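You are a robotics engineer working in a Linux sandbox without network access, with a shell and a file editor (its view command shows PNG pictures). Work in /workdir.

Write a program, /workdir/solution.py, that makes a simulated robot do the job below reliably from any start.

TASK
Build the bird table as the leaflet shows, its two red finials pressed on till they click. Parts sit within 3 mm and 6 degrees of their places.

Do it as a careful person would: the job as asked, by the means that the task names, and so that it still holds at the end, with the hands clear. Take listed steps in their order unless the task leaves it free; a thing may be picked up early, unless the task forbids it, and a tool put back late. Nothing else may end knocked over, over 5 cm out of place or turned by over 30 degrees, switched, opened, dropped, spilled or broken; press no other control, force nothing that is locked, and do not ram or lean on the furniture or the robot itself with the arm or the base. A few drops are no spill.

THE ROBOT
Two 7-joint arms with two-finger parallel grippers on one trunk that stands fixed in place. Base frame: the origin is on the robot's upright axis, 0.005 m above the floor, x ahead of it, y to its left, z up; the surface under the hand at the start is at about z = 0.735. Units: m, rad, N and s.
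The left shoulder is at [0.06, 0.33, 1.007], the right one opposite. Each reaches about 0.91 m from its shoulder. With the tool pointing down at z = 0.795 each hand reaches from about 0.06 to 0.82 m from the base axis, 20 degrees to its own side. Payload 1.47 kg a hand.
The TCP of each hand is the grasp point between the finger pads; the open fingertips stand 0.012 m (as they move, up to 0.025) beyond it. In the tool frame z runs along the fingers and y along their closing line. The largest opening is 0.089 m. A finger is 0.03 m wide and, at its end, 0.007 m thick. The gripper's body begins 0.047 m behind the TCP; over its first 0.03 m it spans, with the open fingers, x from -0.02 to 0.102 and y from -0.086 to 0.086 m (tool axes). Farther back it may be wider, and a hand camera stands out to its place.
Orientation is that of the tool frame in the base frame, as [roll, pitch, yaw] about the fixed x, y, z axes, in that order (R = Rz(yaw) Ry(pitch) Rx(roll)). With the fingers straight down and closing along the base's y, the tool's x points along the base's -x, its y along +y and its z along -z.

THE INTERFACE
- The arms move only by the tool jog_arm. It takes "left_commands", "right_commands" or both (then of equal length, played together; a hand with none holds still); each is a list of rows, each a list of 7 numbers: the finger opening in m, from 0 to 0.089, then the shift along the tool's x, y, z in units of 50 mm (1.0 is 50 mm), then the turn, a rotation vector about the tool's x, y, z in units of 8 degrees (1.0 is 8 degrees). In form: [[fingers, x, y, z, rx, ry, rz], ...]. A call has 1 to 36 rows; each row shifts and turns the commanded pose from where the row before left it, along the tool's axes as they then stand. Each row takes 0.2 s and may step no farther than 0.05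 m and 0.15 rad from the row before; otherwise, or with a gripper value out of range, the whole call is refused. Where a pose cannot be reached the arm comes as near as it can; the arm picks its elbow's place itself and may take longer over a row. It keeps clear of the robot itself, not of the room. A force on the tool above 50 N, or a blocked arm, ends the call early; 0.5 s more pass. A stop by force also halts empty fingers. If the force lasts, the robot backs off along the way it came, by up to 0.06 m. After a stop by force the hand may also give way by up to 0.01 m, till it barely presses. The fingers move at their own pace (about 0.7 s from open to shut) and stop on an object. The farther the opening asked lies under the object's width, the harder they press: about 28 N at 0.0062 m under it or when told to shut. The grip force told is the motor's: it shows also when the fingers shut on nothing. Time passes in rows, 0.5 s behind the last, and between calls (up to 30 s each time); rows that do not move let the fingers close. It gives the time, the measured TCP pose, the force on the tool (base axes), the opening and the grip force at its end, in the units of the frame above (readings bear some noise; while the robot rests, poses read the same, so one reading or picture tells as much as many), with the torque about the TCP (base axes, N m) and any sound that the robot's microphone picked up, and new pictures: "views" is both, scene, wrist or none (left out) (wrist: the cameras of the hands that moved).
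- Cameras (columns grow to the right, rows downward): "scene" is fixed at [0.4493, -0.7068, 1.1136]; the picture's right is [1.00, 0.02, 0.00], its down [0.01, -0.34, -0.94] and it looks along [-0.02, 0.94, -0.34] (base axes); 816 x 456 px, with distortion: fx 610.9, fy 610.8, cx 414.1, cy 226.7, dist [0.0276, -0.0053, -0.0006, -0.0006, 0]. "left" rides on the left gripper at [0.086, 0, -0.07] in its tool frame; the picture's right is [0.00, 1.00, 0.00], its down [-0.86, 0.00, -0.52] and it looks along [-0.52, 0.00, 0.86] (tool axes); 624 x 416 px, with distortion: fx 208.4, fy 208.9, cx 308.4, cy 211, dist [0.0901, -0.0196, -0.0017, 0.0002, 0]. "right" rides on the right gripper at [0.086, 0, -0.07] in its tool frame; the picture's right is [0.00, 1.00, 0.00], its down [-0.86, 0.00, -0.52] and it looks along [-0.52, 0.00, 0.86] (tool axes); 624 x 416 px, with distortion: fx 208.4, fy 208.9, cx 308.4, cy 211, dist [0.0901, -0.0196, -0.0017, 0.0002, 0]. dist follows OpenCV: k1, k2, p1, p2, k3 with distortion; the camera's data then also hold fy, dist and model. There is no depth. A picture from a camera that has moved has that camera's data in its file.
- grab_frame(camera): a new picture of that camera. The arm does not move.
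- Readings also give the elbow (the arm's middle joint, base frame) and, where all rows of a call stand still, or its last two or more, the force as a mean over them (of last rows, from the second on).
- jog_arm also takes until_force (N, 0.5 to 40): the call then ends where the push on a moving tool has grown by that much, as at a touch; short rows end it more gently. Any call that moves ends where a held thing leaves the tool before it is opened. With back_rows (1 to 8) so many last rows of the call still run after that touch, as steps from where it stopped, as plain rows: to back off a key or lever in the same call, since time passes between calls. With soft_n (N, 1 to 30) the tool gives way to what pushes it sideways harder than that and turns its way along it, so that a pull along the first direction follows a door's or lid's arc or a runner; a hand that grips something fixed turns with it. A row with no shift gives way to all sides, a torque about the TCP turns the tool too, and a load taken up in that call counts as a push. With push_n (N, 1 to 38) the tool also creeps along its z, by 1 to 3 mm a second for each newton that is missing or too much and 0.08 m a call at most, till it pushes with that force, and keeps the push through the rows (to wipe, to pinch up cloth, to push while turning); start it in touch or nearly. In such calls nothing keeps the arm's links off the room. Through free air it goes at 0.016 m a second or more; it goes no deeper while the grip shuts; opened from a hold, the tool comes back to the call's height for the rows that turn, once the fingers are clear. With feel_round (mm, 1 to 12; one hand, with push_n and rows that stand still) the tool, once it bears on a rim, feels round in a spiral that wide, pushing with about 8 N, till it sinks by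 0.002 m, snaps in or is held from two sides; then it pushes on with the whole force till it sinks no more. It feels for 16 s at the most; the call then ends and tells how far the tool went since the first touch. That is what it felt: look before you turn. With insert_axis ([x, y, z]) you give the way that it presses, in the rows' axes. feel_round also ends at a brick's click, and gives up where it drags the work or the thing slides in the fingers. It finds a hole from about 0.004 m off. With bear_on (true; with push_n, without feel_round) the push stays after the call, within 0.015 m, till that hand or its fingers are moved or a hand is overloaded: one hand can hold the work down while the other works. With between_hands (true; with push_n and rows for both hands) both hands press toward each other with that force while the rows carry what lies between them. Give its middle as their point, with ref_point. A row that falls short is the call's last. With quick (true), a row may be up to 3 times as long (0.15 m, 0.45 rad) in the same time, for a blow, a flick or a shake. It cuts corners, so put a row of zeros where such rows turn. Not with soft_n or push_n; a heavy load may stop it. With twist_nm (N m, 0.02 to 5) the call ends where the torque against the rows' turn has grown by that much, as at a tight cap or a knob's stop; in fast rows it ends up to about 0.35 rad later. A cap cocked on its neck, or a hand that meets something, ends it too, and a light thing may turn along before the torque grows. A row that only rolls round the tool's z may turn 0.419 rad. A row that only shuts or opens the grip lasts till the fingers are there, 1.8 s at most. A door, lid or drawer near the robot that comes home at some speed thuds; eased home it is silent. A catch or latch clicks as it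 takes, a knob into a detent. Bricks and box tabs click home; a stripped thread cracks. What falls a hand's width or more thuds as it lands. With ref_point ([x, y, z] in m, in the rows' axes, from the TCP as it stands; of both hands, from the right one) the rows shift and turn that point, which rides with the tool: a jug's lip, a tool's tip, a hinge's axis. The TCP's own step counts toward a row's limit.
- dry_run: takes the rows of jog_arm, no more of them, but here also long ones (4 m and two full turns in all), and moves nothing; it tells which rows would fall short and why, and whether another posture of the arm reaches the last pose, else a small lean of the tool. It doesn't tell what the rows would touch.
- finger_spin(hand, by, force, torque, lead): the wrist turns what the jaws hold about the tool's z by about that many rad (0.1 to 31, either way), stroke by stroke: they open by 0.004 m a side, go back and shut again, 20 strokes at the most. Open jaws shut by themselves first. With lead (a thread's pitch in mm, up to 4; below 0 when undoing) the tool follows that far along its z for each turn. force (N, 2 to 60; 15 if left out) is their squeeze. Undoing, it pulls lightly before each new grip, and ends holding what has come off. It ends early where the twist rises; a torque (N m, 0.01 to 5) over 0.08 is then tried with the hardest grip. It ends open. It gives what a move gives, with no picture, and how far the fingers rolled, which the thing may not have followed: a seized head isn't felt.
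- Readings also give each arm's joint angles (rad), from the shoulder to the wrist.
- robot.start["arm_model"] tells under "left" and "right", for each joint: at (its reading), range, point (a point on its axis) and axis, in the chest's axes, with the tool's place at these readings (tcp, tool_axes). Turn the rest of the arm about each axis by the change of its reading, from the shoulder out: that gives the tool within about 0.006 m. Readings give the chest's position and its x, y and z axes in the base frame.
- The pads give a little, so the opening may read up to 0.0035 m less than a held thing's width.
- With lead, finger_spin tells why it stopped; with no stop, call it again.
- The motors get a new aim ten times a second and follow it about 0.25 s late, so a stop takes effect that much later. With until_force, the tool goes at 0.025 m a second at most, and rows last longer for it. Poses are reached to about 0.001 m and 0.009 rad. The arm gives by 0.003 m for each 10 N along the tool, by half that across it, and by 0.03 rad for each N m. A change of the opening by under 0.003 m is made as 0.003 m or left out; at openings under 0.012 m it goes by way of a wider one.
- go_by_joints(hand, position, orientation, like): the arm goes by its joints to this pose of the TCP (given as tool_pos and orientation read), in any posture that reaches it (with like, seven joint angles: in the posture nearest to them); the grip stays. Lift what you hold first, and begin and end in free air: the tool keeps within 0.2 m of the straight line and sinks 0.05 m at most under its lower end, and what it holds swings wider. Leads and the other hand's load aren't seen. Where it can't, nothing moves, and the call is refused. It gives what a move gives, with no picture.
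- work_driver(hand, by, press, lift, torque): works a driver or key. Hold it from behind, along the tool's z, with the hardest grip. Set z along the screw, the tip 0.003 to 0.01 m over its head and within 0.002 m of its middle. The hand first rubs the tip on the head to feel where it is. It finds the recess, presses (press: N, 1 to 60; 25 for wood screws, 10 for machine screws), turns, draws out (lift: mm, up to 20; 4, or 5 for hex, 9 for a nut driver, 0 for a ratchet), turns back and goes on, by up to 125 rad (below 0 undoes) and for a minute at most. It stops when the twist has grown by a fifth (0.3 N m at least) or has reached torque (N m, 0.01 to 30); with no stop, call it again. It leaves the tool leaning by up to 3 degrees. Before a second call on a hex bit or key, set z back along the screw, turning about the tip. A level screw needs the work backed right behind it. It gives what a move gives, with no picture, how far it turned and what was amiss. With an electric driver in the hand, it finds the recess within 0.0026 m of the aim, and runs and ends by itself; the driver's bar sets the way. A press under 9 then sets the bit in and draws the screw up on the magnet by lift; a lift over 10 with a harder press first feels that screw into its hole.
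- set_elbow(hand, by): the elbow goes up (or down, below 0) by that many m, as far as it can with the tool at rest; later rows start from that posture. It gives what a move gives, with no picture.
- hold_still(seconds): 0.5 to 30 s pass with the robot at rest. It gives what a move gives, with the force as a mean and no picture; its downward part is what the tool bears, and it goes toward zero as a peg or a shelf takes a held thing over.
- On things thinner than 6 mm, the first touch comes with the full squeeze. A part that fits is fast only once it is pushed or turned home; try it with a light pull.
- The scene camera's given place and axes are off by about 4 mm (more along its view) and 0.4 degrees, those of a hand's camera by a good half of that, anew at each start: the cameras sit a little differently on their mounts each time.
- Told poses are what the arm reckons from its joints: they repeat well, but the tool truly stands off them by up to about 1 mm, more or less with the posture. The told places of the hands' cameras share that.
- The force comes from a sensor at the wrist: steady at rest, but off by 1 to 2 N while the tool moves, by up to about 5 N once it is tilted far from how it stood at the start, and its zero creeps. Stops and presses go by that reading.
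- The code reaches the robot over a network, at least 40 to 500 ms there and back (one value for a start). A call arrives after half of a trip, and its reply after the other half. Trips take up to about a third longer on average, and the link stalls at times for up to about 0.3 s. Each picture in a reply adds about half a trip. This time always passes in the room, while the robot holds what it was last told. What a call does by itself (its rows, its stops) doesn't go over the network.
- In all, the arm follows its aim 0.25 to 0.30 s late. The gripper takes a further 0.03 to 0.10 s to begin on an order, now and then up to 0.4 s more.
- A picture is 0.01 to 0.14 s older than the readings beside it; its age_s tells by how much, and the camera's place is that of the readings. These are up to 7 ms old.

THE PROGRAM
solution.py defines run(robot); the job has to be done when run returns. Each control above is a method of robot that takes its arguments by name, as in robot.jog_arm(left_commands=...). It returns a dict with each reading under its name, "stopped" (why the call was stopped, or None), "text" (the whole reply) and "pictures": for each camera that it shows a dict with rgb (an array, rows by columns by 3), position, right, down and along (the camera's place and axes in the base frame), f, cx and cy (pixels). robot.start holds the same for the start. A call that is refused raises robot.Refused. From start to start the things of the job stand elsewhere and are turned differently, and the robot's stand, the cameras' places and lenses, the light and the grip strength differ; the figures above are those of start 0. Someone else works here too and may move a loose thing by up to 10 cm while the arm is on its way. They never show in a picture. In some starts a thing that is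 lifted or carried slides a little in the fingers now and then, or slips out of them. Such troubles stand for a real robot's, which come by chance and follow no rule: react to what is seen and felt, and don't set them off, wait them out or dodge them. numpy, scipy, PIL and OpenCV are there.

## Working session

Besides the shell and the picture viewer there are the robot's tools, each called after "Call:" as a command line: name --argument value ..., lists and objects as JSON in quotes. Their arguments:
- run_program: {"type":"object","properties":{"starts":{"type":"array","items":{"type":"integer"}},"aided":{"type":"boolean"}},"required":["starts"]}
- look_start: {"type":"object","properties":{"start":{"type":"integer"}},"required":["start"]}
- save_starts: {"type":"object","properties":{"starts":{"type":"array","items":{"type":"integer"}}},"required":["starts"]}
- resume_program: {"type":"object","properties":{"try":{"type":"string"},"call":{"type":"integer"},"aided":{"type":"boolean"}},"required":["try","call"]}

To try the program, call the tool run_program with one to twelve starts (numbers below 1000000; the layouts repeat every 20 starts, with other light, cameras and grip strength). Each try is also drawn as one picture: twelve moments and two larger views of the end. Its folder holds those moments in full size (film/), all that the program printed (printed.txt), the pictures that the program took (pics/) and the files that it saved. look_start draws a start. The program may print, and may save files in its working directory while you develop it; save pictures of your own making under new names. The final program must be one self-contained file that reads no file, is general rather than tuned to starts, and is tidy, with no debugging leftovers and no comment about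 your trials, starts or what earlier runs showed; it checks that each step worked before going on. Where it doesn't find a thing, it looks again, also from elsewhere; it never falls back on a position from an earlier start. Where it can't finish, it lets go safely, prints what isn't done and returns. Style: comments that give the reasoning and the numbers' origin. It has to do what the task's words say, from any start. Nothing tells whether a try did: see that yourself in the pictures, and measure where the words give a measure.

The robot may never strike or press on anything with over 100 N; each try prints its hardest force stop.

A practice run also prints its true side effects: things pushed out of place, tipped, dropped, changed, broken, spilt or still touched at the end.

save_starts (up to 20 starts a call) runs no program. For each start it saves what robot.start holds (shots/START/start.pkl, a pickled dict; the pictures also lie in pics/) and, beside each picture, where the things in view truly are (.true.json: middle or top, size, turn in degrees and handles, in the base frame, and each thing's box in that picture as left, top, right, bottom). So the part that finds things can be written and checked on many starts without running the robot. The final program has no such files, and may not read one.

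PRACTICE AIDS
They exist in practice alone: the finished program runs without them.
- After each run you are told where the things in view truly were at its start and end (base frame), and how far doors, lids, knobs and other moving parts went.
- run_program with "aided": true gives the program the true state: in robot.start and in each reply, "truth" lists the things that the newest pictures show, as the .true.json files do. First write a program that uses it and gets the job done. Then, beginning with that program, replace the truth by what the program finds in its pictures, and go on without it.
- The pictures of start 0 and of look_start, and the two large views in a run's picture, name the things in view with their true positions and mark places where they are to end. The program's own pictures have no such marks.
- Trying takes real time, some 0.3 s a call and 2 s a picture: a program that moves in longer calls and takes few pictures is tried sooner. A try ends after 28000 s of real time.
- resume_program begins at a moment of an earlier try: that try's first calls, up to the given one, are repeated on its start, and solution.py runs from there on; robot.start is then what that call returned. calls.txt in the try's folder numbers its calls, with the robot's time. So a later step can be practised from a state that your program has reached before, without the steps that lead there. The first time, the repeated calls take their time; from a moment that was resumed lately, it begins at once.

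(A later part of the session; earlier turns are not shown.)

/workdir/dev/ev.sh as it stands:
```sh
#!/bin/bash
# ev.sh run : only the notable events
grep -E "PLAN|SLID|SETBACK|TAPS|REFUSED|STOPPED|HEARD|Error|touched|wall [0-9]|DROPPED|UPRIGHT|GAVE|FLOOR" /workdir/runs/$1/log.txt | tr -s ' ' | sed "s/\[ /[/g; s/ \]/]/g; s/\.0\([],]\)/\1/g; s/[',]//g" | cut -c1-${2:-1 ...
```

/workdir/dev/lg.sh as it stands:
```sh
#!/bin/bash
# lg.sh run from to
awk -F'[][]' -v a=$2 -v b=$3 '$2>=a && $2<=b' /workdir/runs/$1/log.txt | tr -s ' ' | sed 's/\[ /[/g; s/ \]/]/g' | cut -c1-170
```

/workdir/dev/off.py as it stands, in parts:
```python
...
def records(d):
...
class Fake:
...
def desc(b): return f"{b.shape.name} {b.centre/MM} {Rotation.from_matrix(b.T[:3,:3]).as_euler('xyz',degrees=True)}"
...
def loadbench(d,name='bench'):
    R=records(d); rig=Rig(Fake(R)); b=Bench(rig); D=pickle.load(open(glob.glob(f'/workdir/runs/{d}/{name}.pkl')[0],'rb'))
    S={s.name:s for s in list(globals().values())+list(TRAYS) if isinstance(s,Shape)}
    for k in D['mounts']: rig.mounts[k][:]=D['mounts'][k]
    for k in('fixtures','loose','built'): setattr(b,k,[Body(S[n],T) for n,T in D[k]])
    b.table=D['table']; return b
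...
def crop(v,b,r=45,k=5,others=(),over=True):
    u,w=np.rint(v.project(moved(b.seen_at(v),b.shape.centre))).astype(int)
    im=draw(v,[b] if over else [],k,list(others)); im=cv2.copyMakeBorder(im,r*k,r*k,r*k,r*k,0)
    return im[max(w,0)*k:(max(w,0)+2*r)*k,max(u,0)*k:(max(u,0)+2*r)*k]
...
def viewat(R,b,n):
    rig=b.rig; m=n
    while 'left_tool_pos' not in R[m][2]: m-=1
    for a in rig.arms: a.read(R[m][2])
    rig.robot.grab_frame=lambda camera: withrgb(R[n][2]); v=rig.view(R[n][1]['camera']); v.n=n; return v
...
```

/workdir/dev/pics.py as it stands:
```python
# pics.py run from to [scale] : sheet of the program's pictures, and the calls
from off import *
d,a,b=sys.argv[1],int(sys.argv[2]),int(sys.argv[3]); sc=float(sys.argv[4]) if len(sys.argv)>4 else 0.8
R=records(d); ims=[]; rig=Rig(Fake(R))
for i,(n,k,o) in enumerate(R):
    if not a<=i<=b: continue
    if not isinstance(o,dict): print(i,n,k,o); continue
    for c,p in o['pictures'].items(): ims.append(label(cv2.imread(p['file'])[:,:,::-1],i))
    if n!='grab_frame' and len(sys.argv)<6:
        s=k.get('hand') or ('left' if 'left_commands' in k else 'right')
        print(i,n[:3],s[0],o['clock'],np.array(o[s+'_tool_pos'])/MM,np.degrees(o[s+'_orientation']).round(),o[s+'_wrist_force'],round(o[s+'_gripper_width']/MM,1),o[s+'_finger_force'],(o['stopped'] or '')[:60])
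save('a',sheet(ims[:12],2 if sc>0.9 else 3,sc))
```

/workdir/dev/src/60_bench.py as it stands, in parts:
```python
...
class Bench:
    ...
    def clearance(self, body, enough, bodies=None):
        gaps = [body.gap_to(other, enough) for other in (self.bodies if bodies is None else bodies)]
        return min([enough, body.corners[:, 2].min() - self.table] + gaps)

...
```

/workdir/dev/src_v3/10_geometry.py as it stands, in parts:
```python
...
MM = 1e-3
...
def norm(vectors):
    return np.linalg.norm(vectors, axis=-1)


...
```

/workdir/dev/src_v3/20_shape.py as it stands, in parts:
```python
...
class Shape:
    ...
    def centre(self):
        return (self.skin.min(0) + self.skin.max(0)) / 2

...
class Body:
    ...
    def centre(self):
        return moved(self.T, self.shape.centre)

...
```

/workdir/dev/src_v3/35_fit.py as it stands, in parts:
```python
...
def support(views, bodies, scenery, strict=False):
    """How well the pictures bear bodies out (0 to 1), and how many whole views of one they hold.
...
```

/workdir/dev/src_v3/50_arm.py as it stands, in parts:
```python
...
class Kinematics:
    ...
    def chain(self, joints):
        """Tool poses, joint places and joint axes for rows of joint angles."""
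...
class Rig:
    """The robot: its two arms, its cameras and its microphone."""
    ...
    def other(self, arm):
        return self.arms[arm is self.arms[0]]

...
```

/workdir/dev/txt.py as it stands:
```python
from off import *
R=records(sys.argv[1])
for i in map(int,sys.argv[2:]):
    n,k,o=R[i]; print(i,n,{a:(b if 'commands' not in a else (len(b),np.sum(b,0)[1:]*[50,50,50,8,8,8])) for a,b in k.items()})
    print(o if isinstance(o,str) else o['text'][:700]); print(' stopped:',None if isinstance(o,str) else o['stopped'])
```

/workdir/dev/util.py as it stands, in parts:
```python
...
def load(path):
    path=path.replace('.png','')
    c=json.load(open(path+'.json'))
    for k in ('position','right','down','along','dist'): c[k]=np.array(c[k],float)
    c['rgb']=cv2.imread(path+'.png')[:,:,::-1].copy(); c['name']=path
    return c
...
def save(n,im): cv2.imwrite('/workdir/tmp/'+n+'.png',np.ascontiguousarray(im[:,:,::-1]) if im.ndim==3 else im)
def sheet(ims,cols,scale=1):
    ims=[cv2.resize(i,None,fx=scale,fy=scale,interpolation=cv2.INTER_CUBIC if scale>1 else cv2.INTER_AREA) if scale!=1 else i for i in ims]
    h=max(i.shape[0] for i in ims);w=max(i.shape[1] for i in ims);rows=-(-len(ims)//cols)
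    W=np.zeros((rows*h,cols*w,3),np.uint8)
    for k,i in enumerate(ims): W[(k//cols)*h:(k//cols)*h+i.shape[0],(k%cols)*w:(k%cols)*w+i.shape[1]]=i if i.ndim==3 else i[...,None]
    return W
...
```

View /workdir/tmp/a.png

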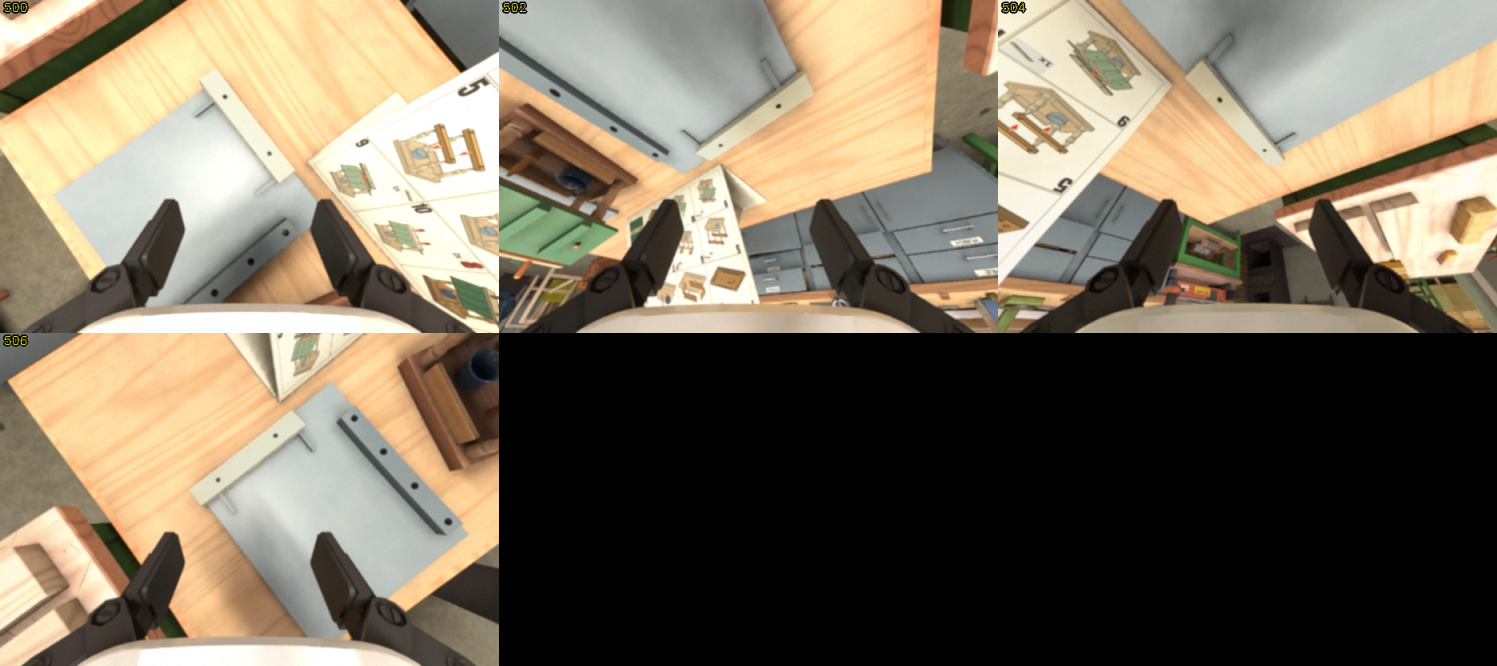

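```bash
cd /workdir/dev; for s in 112 114 115 116 119 120 121 123; do echo "== $s"; ./ev.sh 031_start$s | grep -v "TAPS.* [1-4] -\?[0-9.]*$" | grep -v "PLAN.*True [0-3]\.[0-9] " | grep -v "touched\|HEARD snap"; done; cat > t32.py <<'EOF'
from off import *
import re
for d in sorted(glob.glob('/workdir/runs/'+sys.argv[1])):
    R=records(os.path.basename(d))
    for i,(n,k,o) in enumerate(R):
        if isinstance(o,dict) and 'out of reach' in o['text']:
            print(os.path.basename(d),i,re.findall(r'.*out of reach.*',o['text'])[0][:170]); 
            if i>552 and '118' in d: break
EOF
python t32.py "031*"
```

```text
== 112
[139] in hand 0.65 [-0.09 0.27 0. -0.05 -0.04 -0.13] loose 0.86 [0.19 0.2 3.38 -0. -0.63 -0.03] SLID
[286] TAPS post 6 -0.3
[350] in hand 0.14 [-0.04 0.63 0. 0.04 0.31 0.13] loose 0.5 [-0.14 -0.94 24.74 0.23 -2.73 0.15] SLID
[350] SETBACK the wall plate has slid in the fingers
[351] STOPPED stopped in row 1 (left hand): the held thing left the tool; the commanded pose is now the measured one
[352] SETBACK the wall plate slipped out of the fingers
[362] PLAN wall plate True 7.6 (right [11 52] [55 23 8]) (left [52 0] [-0 0 28])
[368] SETBACK the wall plate has been moved
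[419] in hand 0.4 [-0.1 -0.12 0. 0. -0.23 0.12] loose 0.64 [-0.5 -0.2 2.06 -0. 0.06 0.09] SLID
[539] STOPPED stopped in row 3 (left hand): the held thing left the tool; the commanded pose is now the measured one
[540] SETBACK the ridge cap slipped out of the fingers
[588] in hand 0.16 [-0.03 -0.06 -0. -0.04 -0.03 0.01] loose 0.5 [0.04 -0.13 -2.81 0.03 -1.77 0.03] SLID
[608] PLAN finial False 12.7 (right [15 3] [-22 0 -4])
[629] PLAN finial False 6.6 (right [48 45] [-24 0 31])
[644] REFUSED go_by_joints it found no way there; nothing moved
[645] REFUSED go_by_joints it found no way there; nothing moved
[650] in hand 0.37 [0.01 0.07 0.01 0.01 0.24 -0.01] loose 0.59 [-0.16 0.01 2.05 0.02 -5.54 -0.] SLID
[700] wall 2398 in calls 2027 cpu 181
== 114
[165] TAPS apple peg 5 0.0
[434] PLAN roof panel False 5.8 (left [0 0] [-56 0 37])
[530] PLAN finial True 10.3 (right [2 45] [-22 0 0]) (left [45 15] [4 0 46])
[580] PLAN finial False 11.7 (right [2 3] [20 0 8])
[600] PLAN finial False 6.5 (right [48 45] [-22 0 32])
[622] SETBACK the right arm fell short
[679] wall 2491 in calls 2029 cpu 270
== 115
[229] TAPS post 6 0.5
[316] TAPS post 6 0.4
[454] TAPS ridge beam 6 -0.6
[532] PLAN finial False 6.4 (right [47 44] [22 0 32])
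[538] SETBACK the finial has been moved
[548] PLAN finial False 6.5 (left [48 45] [-22 0 32])
[604] PLAN finial False 6.7 (right [47 45] [-24 0 31])
[675] wall 2529 in calls 2218 cpu 138
== 116
[181] in hand 0.36 [0.17 -0.07 0. 0. -0.1 -0.] loose 0.59 [0.48 -0.05 5.21 0.02 -21.13 0.] SLID
[181] SETBACK the seed dish has slid in the fingers
[185] in hand 0.28 [0.03 0.34 -0. -0.06 0.06 0.01] loose 0.58 [-3.11 -0.11 0.69 0.14 20. -0.03] SLID
[331] STOPPED stopped in row 4 (left hand): the held thing left the tool; the commanded pose is now the measured one
[332] SETBACK the wall plate slipped out of the fingers
[386] SETBACK the fingers missed the wall plate
[513] in hand 0.15 [-0.37 -0.23 -0. -0.16 -0.01 -0.11] loose 0.64 [-2.26 -0.24 5.41 -0.42 0.62 -0.23] SLID
[547] SETBACK no way was found to bring the ridge cap to its place
[591] REFUSED go_by_joints it found no way there; nothing moved
[611] REFUSED go_by_joints it found no way there; nothing moved
[628] SETBACK no way was found to bring the ridge cap to its place
[718] REFUSED go_by_joints it found no way there; nothing moved
[720] REFUSED go_by_joints it found no way there; nothing moved
[738] REFUSED go_by_joints it found no way there; nothing moved
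[739] REFUSED go_by_joints it found no way there; nothing moved
[792] TAPS ridge cap 7 -0.3
[798] PLAN finial False 6.6 (right [47 44] [24 0 31])
[803] SETBACK the finial has been moved
[813] PLAN finial True 9.1 (right [47 44] [-24 0 31])
[857] PLAN finial True 9.4 (right [3 46] [-20 0 -2]) (left [46 0] [-0 0 45])
[916] wall 4156 in calls 3325 cpu 620
== 119
[183] SETBACK the fingers missed the seed dish
[334] in hand 0.49 [0.22 0.02 0. 0.01 -0.47 -0.11] loose 0.81 [0.33 -0.05 2.56 -0.01 0.27 -0.09] SLID
[491] TAPS ridge beam 6 -0.5
[568] PLAN finial False 6.4 (right [50 45] [-22 0 32])
[625] PLAN finial False 6.4 (right [49 45] [-22 0 32])
[691] wall 2715 in calls 2389 cpu 134
== 120
[312] HEARD thud
[312] STOPPED stopped in row 5 (left hand): the held thing left the tool; the commanded pose is now the measured one
[313] SETBACK the wall plate slipped out of the fingers
[413] in hand 0.32 [0.46 -0.15 0. -0.03 -0.23 -0.09] loose 0.76 [0.01 -0.04 3.68 0.03 -0.06 0.05] SLID
[423] PLAN ridge beam False 11.7 (left [20 49] [34 26 15]) (right [49 0] [7 0 39])
[532] in hand 0.41 [0.83 -0.04 0.01 0. -0.95 0.2] loose 0.77 [0.51 -0.14 2.1 0.2 -2.85 0.14] SLID
[605] PLAN finial False 6.5 (left [49 45] [-22 0 32])
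[671] wall 2213 in calls 1942 cpu 133
== 121
[161] in hand 0.41 [0.31 0.06 0. 0.08 0.17 -0.] loose 0.65 [-0.5 0.04 2.25 -0.08 1.53 0.01] SLID
[183] TAPS apple peg 10 -0.7
[461] STOPPED stopped in row 3 (left hand): the held thing left the tool; the commanded pose is now the measured one
[462] SETBACK the roof panel slipped out of the fingers
[631] wall 2280 in calls 1998 cpu 103
== 123
[167] TAPS apple peg 7 0.8
[181] STOPPED stopped in row 4 (right hand): the held thing left the tool; the commanded pose is now the measured one
[182] SETBACK the seed dish slipped out of the fingers
[602] PLAN finial False 6.6 (right [48 44] [24 0 31])
[614] in hand 0.18 [-0. -0.24 -0. 0.04 -0.05 0.06] loose 0.4 [0.13 -0.17 -0.42 0.03 8.93 0.] SLID
[675] wall 2346 in calls 2043 cpu 129
031_start114 621 right hand out of reach, approached as far as the arm can: row 4 (row 4: the arm would meet the other arm; short by 0.011 m and 0.0 rad)
031_start118 552 left hand out of reach, approached as far as the arm can: row 2 (row 2: the arm would meet the other arm; short by 0.006 m and 0.0 rad)
031_start118 554 left hand out of reach, approached as far as the arm can: row 1 (row 1: the arm would meet the other arm; short by 0.021 m and 0.0 rad)
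```

```bash
cd /workdir/dev; ./lg.sh 031_start116 0 32 | grep -i "cap\|supports"; ./lg.sh 031_start116 333 760 | grep -i "cap\|review" | head -40; echo; ./lg.sh 031_start116 333 388 | grep -v "SITS\|floor"|head -30; echo; ./lg.sh 031_start119 172 200;  python txt.py 031_start114 621 | grep "joint\|tool_pos\|orient"
```

```text
[31] found 0 0.46 ridge cap [704.87 236.41 735.74] [6.46 2.86 85.01] 0.46
[31] supports [0.67 0.63 0.37 0.67 0.87 0.88 0.72 0.72 0.7 0.69 0.62 0.59 0.85 0.86 0.82 0.86 0.77 0.67 0.75 0.75]
[344] found 1 0.1 ridge cap [434.67 12. 753.52] [5.05 -1.59 178.28] 0.16
[344] found 1 0.0 ridge cap [541.79 -81.52 749.05] [5.24 -0.52 89.95] 0.13
[398] review 0.02 4.0 wall plate [532.99 -76.93 750.37] [1.4 -0.08 89.85]
[398] found 1 0.22 ridge cap [678.19 33.35 755.5] [56.53 2.64 85.31] 0.11
[398] found 1 0.13 ridge cap [693.55 53.39 764.27] [87.7 -2.16 94.36] 0.19
[547] SETBACK no way was found to bring the ridge cap to its place
[560] SITS ridge cap [0.11 0.03 0.01 0.02 0.03 0.06 0.03] 2.7 1.6 [0.97 0.69 0.6]
[560] found 1 0.08 ridge cap [469.8 264.3 849.94] [7.6 -88.55 37.24] 0.16
[560] found 1 0.0 ridge cap [523.76 309.46 838.15] [14.2 -89.27 62.17] 0.14
[575] SITS ridge cap [0.08 -0.01 0.01 -0.01 0.07 0.04 0.03] 2.3 1.7 [-0.68 0.76 0.68]
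[575] found 1 0.13 ridge cap [446.59 374.02 748.78] [96.9 1. 1.83] 0.18
[575] found 1 0.26 ridge cap [398.55 369.76 760.73] [109.65 2.61 2.18] 0.13
[583] SITS ridge cap [0.08 0.02 0.02 0.02 0. 0. 0.] 3.7 8.0 [-2.25 -1.1 6.38]
[583] found 2 0.21 ridge cap [638.62 110.54 871.91] [74.45 2.62 73.99] 0.21
[583] found 2 0.22 ridge cap [665.23 100.65 862.3] [-16.09 1.39 86.48] 0.24
[583] found 2 0.13 ridge cap [651.11 104.18 914.62] [0.52 -0.41 92.26] 0.19
[583] found 2 0.18 ridge cap [691.99 132.15 771.85] [-1.78 16.84 79.92] 0.35
[583] found 2 0.24 ridge cap [701.21 -23.97 834.68] [103.24 -49.24 137.04] 0.33
[583] found 2 0.13 ridge cap [687.07 65.86 767.15] [0.93 -21.01 -105.54] 0.27
[591] SITS ridge cap [0.1 0.04 0.11 0.05 0.02 0.01 0.07] 1.7 24.6 [0.62 -4.02 10.38]
[591] found 1 0.21 ridge cap [319.68 -66.79 750.71] [75.95 1.74 87.09] 0.2
[591] found 1 0.0 ridge cap [408.28 25.81 851.03] [152.21 -88.01 -53.06] 0.11
[601] SITS ridge cap [0.06 -0.03 -0.03 0.01 0.02 0.07 0.04] 1.1 4.3 [-0.15 -0.93 4.03]
[601] found 1 0.22 ridge cap [687.54 138.55 750.37] [70.72 0.04 87.73] 0.2
[601] found 1 0.0 ridge cap [660.07 76.24 853.74] [116.07 -89.41 -60.62] 0.13
[611] SITS ridge cap [0.24 0.22 0.15 0.09 0.14 0.09 0.11] 0.5 2.6 [-1.54 0.32 -1.28]
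[611] found 1 0.17 ridge cap [534.54 375.19 749.08] [98.17 -0.03 0.92] 0.18
[611] found 1 0.0 ridge cap [415.55 378.09 852.04] [-129.58 -88.3 -52.38] 0.11
[620] SITS ridge cap [0.09 0.01 0.01 0.01 0.01 0.01 0.02] 3.3 9.5 [-3.18 -0.48 5.88]
[620] found 2 0.16 ridge cap [533.85 32.84 857.37] [-122.55 -87.49 -151.65] 0.22
[620] found 2 0.14 ridge cap [576.04 92.91 931.24] [0.6 -2.01 70.05] 0.21
[620] found 2 0.15 ridge cap [598.79 82.14 910.06] [89.35 3.05 69.55] 0.29
[620] found 2 0.24 ridge cap [602.48 41.84 826.17] [-5.29 -54.42 -175.05] 0.27
[620] found 2 0.28 ridge cap [592.88 0.77 839.31] [-1.65 -54.44 151.86] 0.28
[620] found 2 0.17 ridge cap [332.37 -65.97 766.78] [-0.87 14.89 85.77] 0.24
[628] SITS ridge cap [0.08 0.03 0.02 -0. 0.03 0. 0.01] 3.1 1.9 [-0.28 0.57 0.33]
[628] found 2 0.1 ridge cap [716.89 71.12 830.17] [85.68 0.22 77.56] 0.19
[628] found 2 0.22 ridge cap [706.26 145.69 831.97] [103.72 3.39 79.74] 0.25
[628] found 2 0.22 ridge cap [706.27 145.7 831.65] [104.16 3.27 79.81] 0.32
[628] found 2 0.56 ridge cap [780. -93.67 769.37] [-0.28 -14.57 -19.98] 0.35

[344] found 1 0.1 ridge cap [434.67 12. 753.52] [5.05 -1.59 178.28] 0.16
[344] found 1 0.0 ridge cap [541.79 -81.52 749.05] [5.24 -0.52 89.95] 0.13
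[344] found 1 0.84 wall plate [532.57 -76.16 750.61] [1.43 0.02 89.87] 0.84
[344] PLAN wall plate True 1.1 ('left', [0, 0], [-0.0, 0.0, 28.0])
[350] confirm 0.92 [0.69 -0.78 0.05] rival 0.93 1
[353] touched [-0.41 -0.12 -2.4 -0.09 0.07 0.25] room 2.75 error 0.3
[355] confirm 0.91 [0.1 0.13 0.37] rival 0.88 0
[356] gripped -0.1 [-0.66 -0.01 -0.61 -0.1 0.32 0.23] [-0.1 0.5 0.4]
[358] in hand 0.8 [0.22 0.21 0. 0.01 0.28 0.11] loose 0.81 [0.27 0.21 0.26 0. 0.14 0.11] 
[362] in hand 0.66 [0.11 0.29 0. 0.03 0.34 -0.17] loose 0.69 [0.03 0.29 0.85 -0. -0.15 -0.17] 
[364] in hand 0.55 [0.42 -0.11 -0. -0.01 -0.06 -0.03] loose 0.58 [0.01 -0.12 1.11 -0.01 -0.69 -0.01] 
[364] mates 2 [0. 0. 0. 0. 0. 0.]
[366] down 3.0 [-0.44 0.16 2.4] [-0.3 0.3 0.8]
[367] down 6.0 [-0.56 0.76 2.5] [-0.4 0.9 0.7]
[367] wiggle
[369] down 3.0 [-0.46 0.56 2.4] [-0.3 0.4 0.7]
[370] down 6.0 [-0.45 0.42 2.4] [-0.3 0.3 0.7]
[370] TAPS wall plate 1 2.4
[376] built [[0.2, 0.5, 0.7, 0.3, 0.7, 0.6, 0.8, 0.1, 0.5, 0.2, 0.6], [0.5, 1.3, 1.4, 1.4, 1.5, 1.9, 1.7, 1.9, 1.9, 2.0, 1.9]]
[376] PLAN wall plate True 0.9 ('left', [1, 0], [-0.0, 0.0, 30.0])
[380] confirm 0.88 [0.41 -0.76 -0.02] rival 0.88 1
[383] confirm 0.45 [0.01 -0.01 -0.23] rival 0.09 169
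[384] gripped -8.3 [0.47 -0.15 0.24 0.12 -0.08 0.08] [-0.2 0.5 0.2]
[386] SETBACK the fingers missed the wall plate

[177] confirm 0.71 [0.73 -0.16 -0.01] rival 0.73 1
[180] confirm 0.33 [0.06 0.19 -0.5] rival 0.43 64
[181] gripped -8.1 [-0.11 -0.61 0.15 -0.08 0.16 -0.05] [0. 0.4 0.]
[183] SETBACK the fingers missed the seed dish
[193] floor [0.55 0.48 0.02 -0.01 0. 0.17] 0.62 1.8
[193] review 0.02 3.8 seed dish [596.65 -225.44 753.5] [-0. 0.05 140.23]
[193] found 1 0.69 seed dish [588.79 -163.9 753.47] [-0. -0. -0.02] 0.69
[193] PLAN seed dish True 1.0 ('left', [15, 14], [3.0, 0.0, 33.0])
[197] confirm 0.69 [1.4 0.08 -0.02] rival 0.76 3
[200] confirm 0.63 [-0.37 0.11 1.44] rival 0.48 4
left_tool_pos: [0.3305, 0.5492, 1.0699]
left_orientation: [3.14, 0.002, 1.567]
left_joint angles: [-0.682, -0.443, -0.002, 2.173, 0.002, 1.412, 0.883]
right_tool_pos: [0.3788, 0.2508, 0.8046]
right_orientation: [-3.139, 0.782, 2.883]
right_joint angles: [1.318, 0.876, -0.038, 1.36, -0.878, 1.094, -1.091]
```

```bash
cd /workdir/dev; cat src/40_search.py
```

```text
# ----------------------------------------------------------------------------
# Finding things anywhere on the table
# ----------------------------------------------------------------------------

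class Edgels:
    """A view's edge pixels: each is a ray, and a plane through it in which the edge must lie."""

    def __init__(self, view):
        edges = cv2.Canny(view.dx, view.dy, 1.5 * view.grain, 3 * view.grain, L2gradient=True)
        rows, columns = np.nonzero(edges)
        dx, dy = view.dx[rows, columns].astype(float), view.dy[rows, columns].astype(float)
        angle = 0.5 * np.arctan2(2 * (dx * dy).sum(1), (dx * dx - dy * dy).sum(1))
        across = np.c_[np.cos(angle), np.sin(angle)]
        pixels = np.c_[columns, rows].astype(float)
        energy = (dx * dx + dy * dy).sum(1)
        rays = view.rays(pixels)
        planes = unit(np.cross(rays, view.rays(pixels + across[:, ::-1] * (1, -1))))
        self.rays, self.planes = rays @ view.T[:3, :3], planes @ view.T[:3, :3]  # camera's axes
        self.quality = energy / (energy + (4 * view.grain) ** 2)
        self.quality[view.hidden(view.T[:3, 3] + 0.15 * rays, view.grippers, 1 * MM)] = 0
        self.sides = sample(view.rgb, np.array([pixels + 2 * across, pixels - 2 * across]))


class Sweep:
    """Scores every place and turn of a shape over a patch of the table.

    For one height and one direction, the edge pixels that could belong to such an edge are cast
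    onto a map of the patch, from all views. A pose's score is then a sum of shifted maps.
    """

    LAYER = TRAY_HEIGHT / 4
    FULL_MARK = 45  # for a clear edge in one view; those of five views fit into a byte
    MEMORY = 30e6   # bytes of maps kept

    def __init__(self, views, shape, low, high, pitch):
        self.views, self.shape, self.pitch = views, shape, pitch
        self.rim = int(shape.radius / pitch) + 2
        self.origin = np.array(low[:2]) - self.rim * pitch
        self.size = (np.subtract(high[:2], low[:2]) / pitch).astype(int) + 1
        self.maps, self.edgels = collections.OrderedDict(), []
        for view in views:
            edgels, back = Edgels(view), view.T[:3, :3].T
            tinted = has_colour(edgels.sides, shape.colour).any(0) & (edgels.quality > 0)
            self.edgels.append((view.T[:3, 3], view.range_for(shape), edgels.rays[tinted] @ back,
                                edgels.planes[tinted] @ back, edgels.quality[tinted]))

    def edge_map(self, key):
        if key not in self.maps:
            if len(self.maps) * np.prod(self.size + 2 * self.rim) > self.MEMORY:
                self.maps.popitem(last=False)
            height, direction, radius = key[0] * self.LAYER, unit(np.array(key[1:4])), key[4] * MM
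            total = np.zeros(self.size + 2 * self.rim, np.uint8)
            for eye, farthest, rays, planes, quality in self.edgels:
                chosen = np.abs(planes @ direction) < 0.25
                rays, planes = rays[chosen], planes[chosen]
                aside = rays @ np.cross(direction, np.eye(3))
                starts = eye + radius * unit(aside)  # from a round outline to its axis
                run = (height - starts[:, 2]) / np.minimum(rays[:, 2], -1e-3)
                cells = ((starts + rays * run[:, None])[:, :2] - self.origin) / self.pitch
                cells = np.rint(cells).astype(int)
                good = (np.abs(planes @ direction) < 0.28 * norm(aside)) & (run < farthest)
                good &= np.all((cells >= 0) & (cells < total.shape), 1)
                marks = np.zeros_like(total)
                marks[tuple(cells[good].T)] = quality[chosen][good] * self.FULL_MARK / 3
                total = cv2.add(total, marks + 2 * cv2.dilate(marks, None))
            self.maps[key] = total
        self.maps.move_to_end(key)
        return self.maps[key]

    def coverage(self, height):
        """How many of the views show each place."""
        axes = [(np.arange(0, n, 5) + self.rim + 2) * self.pitch for n in self.size]
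        grid = np.stack(np.meshgrid(*axes, [height], indexing="ij"), -1)[:, :, 0]
        points = grid.reshape(-1, 3) + np.r_[self.origin, 0]
        count = sum(view.shows(points, self.shape) for view in self.views).reshape(grid.shape[:2])
        width = self.rim // 5 * 2 + 1
        count = cv2.blur(count.astype(np.float32), (width, width))
        return cv2.resize(count, (int(self.size[1]), int(self.size[0])))

    def guesses(self, rest, level, count):
        """The best (score, pose) pairs for the shape lying on one face at one height."""
        shape = self.shape
        lying = rest @ shift(-shape.centre)
        lying[2, 3] += level - moved(lying, shape.skin)[:, 2].min()
        points, directions, radii = shape.seen_from_above(rest[2, :3])
        sweep = shape.yaw_period(rest[2, :3])
        yaws = np.linspace(0, sweep, int(sweep / min(2 * self.pitch / shape.radius, 0.2)) + 1, False)
        best = np.zeros(self.size, np.uint16)
        best_yaw = np.zeros(self.size)
        for yaw in yaws:
            T = turn(Z * yaw) @ lying
            places, ways = moved(T, points), directions @ T[:3, :3].T
            ways *= np.where(ways @ (1, 0.01, 0.001) < 0, -1, 1)[:, None]
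            keys = np.rint(np.c_[places[:, 2] / self.LAYER, ways * 4, radii / MM]).astype(int)
            cells = np.rint(places[:, :2] / self.pitch).astype(int) + self.rim
            score = np.zeros_like(best)
            for key, (i, j) in zip(keys.tolist(), cells.tolist()):
                score += self.edge_map(tuple(key))[i:i + len(best), j:j + best.shape[1]]
            best_yaw[score > best] = yaw
            best = np.maximum(best, score)
        seen = self.coverage(moved(lying, shape.centre)[2])
        score = best / (self.FULL_MARK * len(points) * (np.maximum(seen, 1) + 1.5))
        peaks = np.argwhere((score == cv2.dilate(score, np.ones((5, 5)))) & (score > 0))
        peaks = peaks[np.argsort(-score[tuple(peaks.T)])[:count]]
        return [(score[i, j], shift(np.r_[self.origin + (self.rim + np.r_[i, j]) * self.pitch, 0])
                 @ turn(Z * best_yaw[i, j]) @ lying) for i, j in peaks]


def search(views, shape, patch, rests, levels, scenery, follow=3, strict=False):
    """Yields (support, body) for each thing of this shape in a patch, the clearest first.

    For each way of lying and each level, so many of the sweep's best guesses are fitted.
    """
    pitch = np.clip(shape.radius / 15, 1.5 * MM, 3.5 * MM)
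    sweep = Sweep(views, shape, *patch, pitch)
    lists = [sweep.guesses(rest, level, 300) for rest in rests for level in levels]
    scenery = list(scenery)
    while True:
        guesses = []
        for ranked in lists:
            chosen = []
            for score, T in ranked:
                if (len(chosen) < follow
                        and all(shape.apart(T, other) > 4 * pitch for _, other in chosen)
                        and not any(map(Body(shape, T).overlaps, scenery))):
                    chosen.append((score, T))
            guesses += chosen
        found = []
        for score, T in guesses:
            if score < 0.6 * max(score for score, _ in guesses):
                continue
            # Many things look much the same either way round, so both ways are tried.
            turned = turn_about(moved(T, shape.centre), Z * np.pi) @ T
            for start in [T] + [turned] * int(shape.apart(T, turned) > 4 * pitch):
                body = Body(shape, start)
                fit(views, [resting(body)], scenery, reach=5)
                agreement, shown = support(views, [body], scenery, strict)
                if shown > 0.4 and not any(map(body.overlaps, scenery)):
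                    found.append((agreement, body))
        if not found:
            return
        best = max(found, key=lambda pair: pair[0])
        scenery.append(best[1])
        yield best


def patch_round(points, margin):
    points = np.reshape(points, (-1, 3))
    return points.min(0) - margin, points.max(0) + margin
```

```bash
cd /workdir/dev; ./lg.sh 031_start116 628 770 | grep -v "SITS\|found . 0\.[012]\|floor"; ./lg.sh 031_start116 0 31 | cut -c1-110 | head -30; python pics.py 031_start116 20 31 >/dev/null
```

```text
[628] found 2 0.56 ridge cap [780. -93.67 769.37] [-0.28 -14.57 -19.98] 0.35
[628] SETBACK no way was found to bring the ridge cap to its place
[645] review 0.07 3.0 ridge cap [780. -93.67 769.37] [-0.28 -14.57 -19.98]
[659] found 2 0.35 ridge cap [747.92 1.81 896.72] [96.92 1.96 83.29] 0.19
[659] found 2 0.3 ridge cap [724.67 -16.51 833.61] [34.54 -67.7 -35.92] 0.28
[667] review 0.18 2.0 ridge cap [747.92 1.81 896.72] [96.92 1.96 83.29]
[718] REFUSED go_by_joints it found no way there; nothing moved
[720] REFUSED go_by_joints it found no way there; nothing moved
[738] REFUSED go_by_joints it found no way there; nothing moved
[739] REFUSED go_by_joints it found no way there; nothing moved
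[747] found 1 0.59 ridge cap [667.07 546.55 748.19] [11.05 -4.25 103.51] 0.59
[747] PLAN ridge cap True 1.5 ('left', [11, 0], [-0.0, 0.0, 27.0])
[751] confirm 0.89 [0.06 -0.09 0.07] rival 0.94 2
[754] confirm 0.86 [-0.07 -0.11 0.48] rival 0.52 5
[755] gripped 0.3 [0.44 -0.13 -0.31 0.39 -0.3 0.14] [-0.2 0.8 0.1]
[757] in hand 0.79 [0. 0.1 -0. 0.12 -0.24 0.11] loose 0.81 [0.1 0.11 -0.29 0.14 -0.24 0.11] 
[761] in hand 0.69 [0.36 0.45 0.01 0.14 0.32 -0.04] loose 0.79 [0.19 0.42 0.9 0.17 0.32 -0.12] 
[763] in hand 0.76 [0.03 -0.12 0.01 0.35 0.07 -0.08] loose 0.76 [-0.14 -0.1 0.44 0.31 0. -0.06] 
[763] mates 1 [0. 0. 0. 0. 0. 0.]
[765] down 3.0 [0.35 0.22 11.05] [-0.8 1.2 -0.1]
[766] down 6.0 [0.44 0.04 10.95] [-1.2 1.1 0.2]
[768] down 3.0 [-0.02 -0.26 11.15] [-0.6 1.2 -0.3]
[769] down 6.0 [0.07 -0.43 10.95] [-1. 1.2 0.]
[769] wiggle
[14] found 0.58 floor [508.67 201.53 743.] [0.34 0.26 37.05]
[14] found 0.67 tray [501.41 523.59 738.1] [-0.09 0.36 1.14]
[14] found 0.57 tray [475.47 -113.64 738.14] [-0.16 -0.19 177.27]
[14] found 0.84 leaflet [761.2 132.04 869.54] [-0.27 -0.04 -91.67]
[31] found 0 0.61 roof panel [510.65 557.73 752.87] [-0.1 0.21 -88.86] 0.61
[31] found 0 0.6 roof panel [389.21 555.5 753.03] [0.3 0.1 -89.12] 0.6
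[31] found 0 0.46 ridge cap [704.87 236.41 735.74] [6.46 2.86 85.01] 0.46
[31] found 0 0.6 ridge beam [620.38 -84.51 768.55] [-0.85 -0.16 87.44] 0.6
[31] found 0 0.81 wall plate [521.1 -75.77 751.01] [0.25 -0.03 87.34] 0.81
[31] found 0 0.81 wall plate [571.15 -78.12 750.77] [-0.37 0.01 87.33] 0.81
[31] found 0 0.7 gable [423.13 -49.2 765.21] [0.28 0.04 87.26] 0.7
[31] found 0 0.7 gable [473.26 -51.52 764.82] [-0.29 0.01 87.36] 0.7
[31] found 0 0.58 post [454.15 396.68 808.81] [0. 0.04 -0.02] 0.58
[31] found 0 0.56 post [384.16 395.55 809.22] [-0.01 0.01 -0.01] 0.56
[31] found 0 0.54 post [524.14 398.06 808.91] [-0.01 0.01 -0.01] 0.54
[31] found 0 0.53 post [594.13 399.38 809.05] [-0.02 0. -0.01] 0.53
[31] found 0 0.81 long slat [378.62 -37.15 758.91] [0.49 0.01 87.18] 0.81
[31] found 0 0.7 long slat [335.56 -35.06 758.5] [0.59 0.04 87.42] 0.7
[31] found 0 0.76 short slat [372.17 -173.95 758.98] [0.36 -0.08 87.35] 0.76
[31] found 0 0.73 short slat [329.56 -171.93 758.06] [-0.3 0.24 87.22] 0.73
[31] found 0 0.61 apple peg [509.97 -235.4 778.94] [-0.02 0. 0.02] 0.61
[31] found 0 0.66 seed dish [438.62 -217.27 756.15] [-0.01 0. 0.] 0.66
[31] found 0 0.69 finial [539.87 -205.95 751.34] [-117.58 81.54 68.09] 0.69
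[31] found 0 0.66 finial [582.28 -241.17 750.76] [-112.68 81.79 178.68] 0.66
[31] table 0.7316206586257827 {'scene': array([-0.39, -1.09, 6.42, -0.19, 0.23, -0.08]), 'left': array([2.1 , 
[31] supports [0.67 0.63 0.37 0.67 0.87 0.88 0.72 0.72 0.7 0.69 0.62 0.59 0.85 0.86 0.82 0.86 0.77 0.67 0.75 0
[31] PLAN short slat True 0.5 ('left', [0, 0], [-0.0, 0.0, 37.0])
```

View /workdir/tmp/a.png

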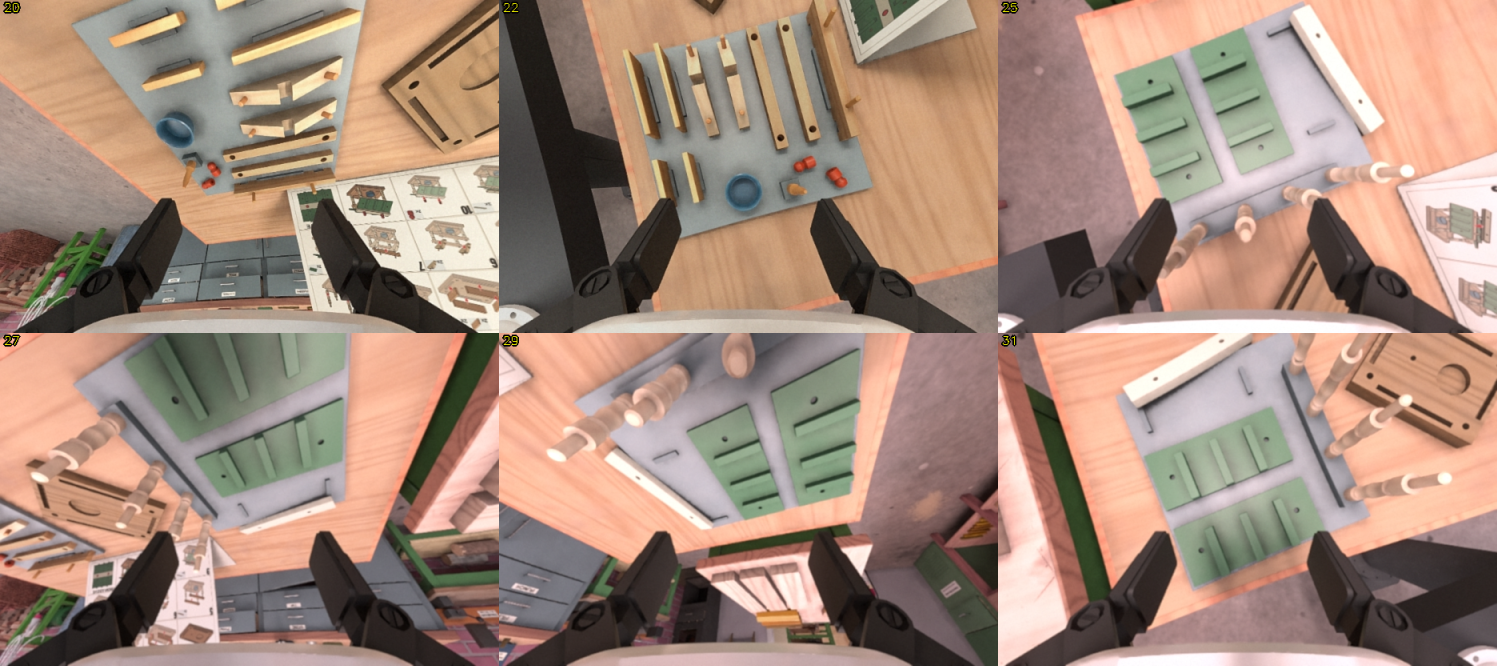

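```bash
cd /workdir/dev; cat t13.py; grep -n "belief" src/20_shape.py; cat > t33.py <<'EOF'
import os; os.environ['OPENBLAS_NUM_THREADS']='1'
from off import *
np.set_printoptions(precision=3)
rows=[]
for d in sorted(glob.glob('/workdir/runs/03[01]_*')+glob.glob('/workdir/runs/01[89]_*')):
    d=os.path.basename(d)
    try: R=records(d); rig=Rig(Fake(R))
    except Exception as e: continue
    for i,(n,k,o) in enumerate(R):
        for a in rig.arms:
            if n=='go_by_joints' and k['hand']==a.side and isinstance(o,str): q,kind=k['like'],'refused'
            elif isinstance(o,dict) and (k.get('hand')==a.side or a.side+'_commands' in k): q=o[a.side+'_joint angles']; kind='meet' if 'would meet' in o['text'] else 'ok'
            else: continue
            p=a.kinematics.chain(np.array(q)[None])[1][0][[4,6]]
            rows.append((kind,d,i,norm((p-rig.other(a).kinematics.shoulder)[:,:2]),norm((p-a.kinematics.shoulder)[:,:2]),p[:,2],np.array(q)))
for kind in('ok','meet','refused'):
    r=[x for x in rows if x[0]==kind]; print(kind,len(r))
    print(' other',np.percentile([x[3].min() for x in r],[0,.1,.5,1,5,50,100])); print(' own',np.percentile([x[4].min() for x in r],[0,.1,.5,1,5,50,100]))
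seen=set()
for x in rows:
    key=(x[0],x[1],x[2]//40)
    if x[0]!='ok' and key not in seen and (x[0]=='meet' or '030' not in x[1]): seen.add(key); print(*x)
EOF
python t33.py
```

```text
# survey replay: t13.py run...
import os; os.environ['OPENBLAS_NUM_THREADS']='1'
import off
from off import *
def resurvey(d,verbose=False):
    L=[]; off.log=lambda *a: L.append(' '.join(map(str,a)))
    R=records(d); rig=Rig(Fake(R)); b=Bench(rig)
    ns=iter([n for n in range(1,45) if R[n][0]=='grab_frame'])
    view=Rig.view
    def nxt(*a):
        del rig.view; v=viewat(R,b,next(ns)); rig.view=nxt; V.append(v); return v
    V=[]; rig.view=nxt
    b.look_from=lambda arm,poses:[nxt() for _ in poses]
    t=time.time(); b.survey(0); del rig.view
    if verbose: print('\n'.join(L))
    print(d,'lack',[s.name for s in HOLDS if b.lacking(s)],round(time.time()-t),'s',[l[6:10] for l in L[:4]],L[-1],rss(),flush=True)
    return R,b,V
if __name__=='__main__':
    for d in sys.argv[1:]: resurvey(d,len(sys.argv)==2)
241:        self.belief = 1.0  # a stray part has the support with which it was found
ok 25029
 other [0.184 0.238 0.296 0.326 0.421 0.686 1.165]
 own [0.038 0.074 0.114 0.144 0.258 0.445 0.642]
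meet 45
 other [0.19  0.191 0.196 0.202 0.218 0.218 0.71 ]
 own [0.057 0.057 0.057 0.057 0.057 0.467 0.576]
refused 284
 other [0.17  0.17  0.212 0.328 0.523 0.654 0.984]
 own [0.006 0.006 0.008 0.011 0.014 0.056 0.581]
refused 018_start75 494 [0.34  0.344] [0.399 0.451] [1.047 0.941] [ 1.162  0.278 -0.021  2.219 -0.968  1.013 -0.782]
refused 018_start84 477 [0.984 1.03 ] [0.492 0.568] [1.154 1.061] [-0.482  0.378  0.02   1.721  0.592  1.09   1.338]
refused 018_start84 1139 [0.465 0.441] [0.38  0.441] [1.015 0.908] [ 0.831  0.309 -0.02   2.3   -1.689  0.537 -0.789]
refused 018_start84 1383 [0.499 0.509] [0.415 0.508] [1.186 1.105] [ 0.715  0.098 -0.001  2.007 -0.224  0.847 -2.294]
refused 018_start84 1594 [0.522 0.534] [0.402 0.494] [1.188 1.106] [ 0.658  0.055 -0.     2.053 -0.178  0.857 -2.38 ]
refused 018_start86 526 [0.628 0.642] [0.424 0.493] [1.019 0.917] [ 0.367  0.409  0.042  2.122  1.291  0.724 -2.237]
refused 018_start87 526 [0.405 0.372] [0.319 0.373] [1.014 0.903] [ 1.104  0.161 -0.012  2.527 -1.539  0.676 -0.671]
refused 019_start88 625 [0.474 0.451] [0.353 0.448] [1.065 0.987] [ 0.815  0.113 -0.013  2.384 -0.295  0.419 -0.484]
refused 019_start91 572 [0.744 0.784] [0.084 0.127] [1.245 1.133] [-1.202 -1.239 -0.125  2.759  0.039  1.882 -1.672]
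refused 019_start91 604 [0.671 0.65 ] [0.015 0.011] [1.185 1.064] [-2.907 -1.814  0.074  3.009 -0.129  2.537  2.804]
refused 019_start94 734 [0.472 0.465] [0.367 0.489] [1.218 1.196] [ 0.797 -0.087  0.002  2.126  0.112  0.376  2.519]
refused 019_start95 518 [0.617 0.623] [0.36  0.427] [1.043 0.94 ] [ 0.382  0.186  0.018  2.368  1.317  0.731 -2.272]
refused 019_start95 576 [0.669 0.672] [0.345 0.406] [1.04  0.933] [ 0.223  0.157  0.015  2.424  1.239  0.813 -2.349]
refused 019_start96 656 [0.636 0.607] [0.067 0.114] [1.182 1.068] [ 0.349 -1.378  0.025  2.98   0.196  1.84   0.326]
refused 019_start96 681 [0.669 0.65 ] [0.012 0.011] [1.168 1.047] [-2.882 -1.879  0.069  3.067 -0.117  2.55   2.834]
refused 019_start97 332 [0.742 0.774] [0.11  0.151] [1.254 1.138] [-0.689 -1.091 -0.042  2.697 -0.059  1.86  -1.981]
refused 019_start97 361 [0.746 0.787] [0.086 0.129] [1.288 1.174] [-1.798 -1.155  0.044  2.614 -0.055  1.979  1.853]
meet 030_start104 1148 [0.71 0.77] [0.057 0.155] [1.127 1.06 ] [-0.942 -1.529 -0.052  3.163  0.538  1.307 -1.302]
meet 030_start104 1161 [0.71 0.77] [0.057 0.155] [1.127 1.06 ] [-0.942 -1.527 -0.052  3.163  0.536  1.307 -1.304]
refused 031_start112 644 [0.306 0.271] [0.4   0.481] [1.114 1.023] [ 1.269  0.151 -0.013  2.164 -1.063  0.876 -1.145]
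meet 031_start114 621 [0.19  0.223] [0.576 0.645] [1.004 0.91 ] [ 1.318  0.876 -0.038  1.36  -0.878  1.094 -1.091]
refused 031_start116 591 [0.743 0.774] [0.11 0.15] [1.252 1.135] [-0.684 -1.095 -0.048  2.705 -0.066  1.858 -1.982]
refused 031_start116 611 [0.751 0.791] [0.091 0.131] [1.232 1.116] [-1.377 -1.2   -0.059  2.792 -0.053  1.878 -1.944]
refused 031_start116 718 [0.655 0.679] [0.019 0.061] [1.14  1.046] [-1.438 -2.017 -0.139  3.157  0.499  2.321 -1.913]
refused 031_start116 720 [0.655 0.679] [0.019 0.061] [1.14  1.046] [-1.438 -2.017 -0.139  3.157  0.499  2.321 -1.913]
refused 031_start117 431 [0.528 0.576] [0.578 0.668] [1.252 1.169] [ 0.703  0.713 -0.009  0.915 -0.211  1.366 -2.176]
refused 031_start118 543 [0.17  0.206] [0.552 0.605] [1.132 1.037] [ 1.377  0.611 -0.034  1.427 -0.734  1.435 -1.043]
meet 031_start118 552 [0.242 0.218] [0.467 0.534] [1.005 0.903] [ 1.286  0.548  0.023  1.941 -1.196  0.846 -0.911]
meet 031_start118 560 [0.242 0.218] [0.467 0.535] [1.006 0.904] [ 1.286  0.546  0.024  1.941 -1.192  0.848 -0.913]
meet 031_start118 600 [0.242 0.218] [0.467 0.535] [1.006 0.904] [ 1.286  0.546  0.024  1.941 -1.192  0.848 -0.913]
```

```bash
cd /workdir/dev; cat > t34.py <<'EOF'
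import os; os.environ['OPENBLAS_NUM_THREADS']='1'
from off import *
S=collections.defaultdict(list)
for d in sorted(glob.glob('/workdir/runs/03[01]_*')+glob.glob('/workdir/runs/01[89]_*')):
    d=os.path.basename(d)
    try: R=records(d); b=loadbench(d)
    except Exception as e: continue
    n=pickle.load(open(f'/workdir/runs/{d}/bench.pkl','rb'))['n']
    ns=[i for i in range(1,n+1) if R[i][0]=='grab_frame'][-8:]
    V=[viewat(R,b,i) for i in ns]
    for x in b.loose:
        o=[y for y in b.bodies if y is not x]
        S[x.shape.name].append((round(support(V,[x],o,True)[0],2),round(support(V,[x],o)[0],2),d[-3:],round(b.clearance(x,0.01,o)/MM,1)))
for k,v in S.items(): print(k,[tuple(map(str,x)) for x in sorted(v)[:5]],'plain',sorted(float(x[1]) for x in v)[:5])
EOF
python t34.py | tr -d "'"
```

```text
roof panel [(0.54, 0.55, 105, -0.3), (0.55, 0.56, 122, -0.5), (0.55, 0.57, 116, -0.0), (0.56, 0.57, 106, -0.3), (0.57, 0.57, 105, -0.3)] plain [0.55, 0.56, 0.57, 0.57, 0.57]
ridge cap [(0.31, 0.33, 116, -11.2), (0.35, 0.41, t96, -6.0), (0.43, 0.42, 105, -0.3), (0.61, 0.63, t83, -0.1), (0.64, 0.65, 119, -0.6)] plain [0.33, 0.41, 0.42, 0.63, 0.65]
ridge beam [(0.56, 0.56, t88, -0.3), (0.57, 0.57, 120, -0.4), (0.57, 0.57, t89, -0.3), (0.58, 0.58, 106, -0.5), (0.59, 0.59, 100, -0.4)] plain [0.56, 0.57, 0.57, 0.58, 0.59]
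wall plate [(0.73, 0.74, 105, -0.3), (0.74, 0.76, 105, -0.5), (0.75, 0.77, 106, -0.4), (0.76, 0.77, 106, -0.2), (0.76, 0.78, t88, -0.5)] plain [0.74, 0.76, 0.77, 0.77, 0.78]
gable [(0.56, 0.59, 105, 0.1), (0.57, 0.62, 105, -0.0), (0.58, 0.6, 123, 0.1), (0.6, 0.62, 123, 0.1), (0.6, 0.62, t89, 0.2)] plain [0.59, 0.6, 0.62, 0.62, 0.62]
post [(0.4, 0.59, 105, -2.6), (0.41, 0.55, 105, -2.7), (0.43, 0.45, 119, -2.8), (0.43, 0.47, 107, -2.6), (0.43, 0.51, t97, -2.9)] plain [0.45, 0.46, 0.47, 0.47, 0.48]
long slat [(0.53, 0.65, t89, 0.1), (0.56, 0.61, 105, -0.1), (0.56, 0.63, 105, 0.1), (0.58, 0.67, t85, 0.2), (0.61, 0.69, t91, 0.3)] plain [0.61, 0.63, 0.65, 0.67, 0.69]
short slat [(0.59, 0.64, t89, 0.1), (0.62, 0.68, 111, 0.1), (0.63, 0.68, t91, -0.2), (0.64, 0.67, t88, -0.2), (0.64, 0.68, t89, -0.1)] plain [0.64, 0.66, 0.66, 0.66, 0.67]
apple peg [(0.53, 0.59, 105, -4.4), (0.61, 0.67, 106, -4.2), (0.62, 0.68, t94, -4.5), (0.63, 0.68, 123, -3.8), (0.64, 0.67, t88, -3.8)] plain [0.59, 0.67, 0.67, 0.68, 0.68]
seed dish [(0.53, 0.54, 122, -0.3), (0.55, 0.55, t88, -0.8), (0.56, 0.53, 117, 0.7), (0.56, 0.57, t83, -0.0), (0.58, 0.54, 123, -1.0)] plain [0.53, 0.54, 0.54, 0.55, 0.57]
finial [(0.49, 0.51, t97, -5.7), (0.5, 0.54, 117, -4.9), (0.53, 0.57, t77, -6.0), (0.55, 0.51, t88, 0.8), (0.57, 0.56, 111, -1.3)] plain [0.51, 0.51, 0.54, 0.56, 0.57]
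```

```bash
cd /workdir/dev; cat > t35.py <<'EOF'
import os; os.environ['OPENBLAS_NUM_THREADS']='1'
from off import *
ims=[]
for d in sys.argv[2:]:
    R=records(d); b=loadbench(d)
    n=pickle.load(open(f'/workdir/runs/{d}/bench.pkl','rb'))['n']
    ns=[i for i in range(1,n+1) if R[i][0]=='grab_frame'][-8:]
    x=min([x for x in b.loose if x.shape.name==sys.argv[1]],key=lambda x:b.clearance(x,0.01,[y for y in b.bodies if y is not x]))
    print(desc(x),b.table)
    for i in (ns[:4] if x.centre[1]<0.2 else ns[4:]):
        v=viewat(R,b,i); ims.append(cv2.resize(crop(v,x,30,6,b.bodies),(360,360)))
save('a',sheet(ims,4))
EOF
python t35.py finial 031_start117 019_start97 018_start77
```

```text
finial [ 771.31 -295.99  748.61] [-0.   -0.    2.98] 0.734744827617886
finial [ 770.35 -294.61  748.77] [ 0.   -0.   -6.67] 0.7347492521269213
finial [ 770.63 -295.37  750.11] [-0.    0.   -1.52] 0.7348700597159596
```

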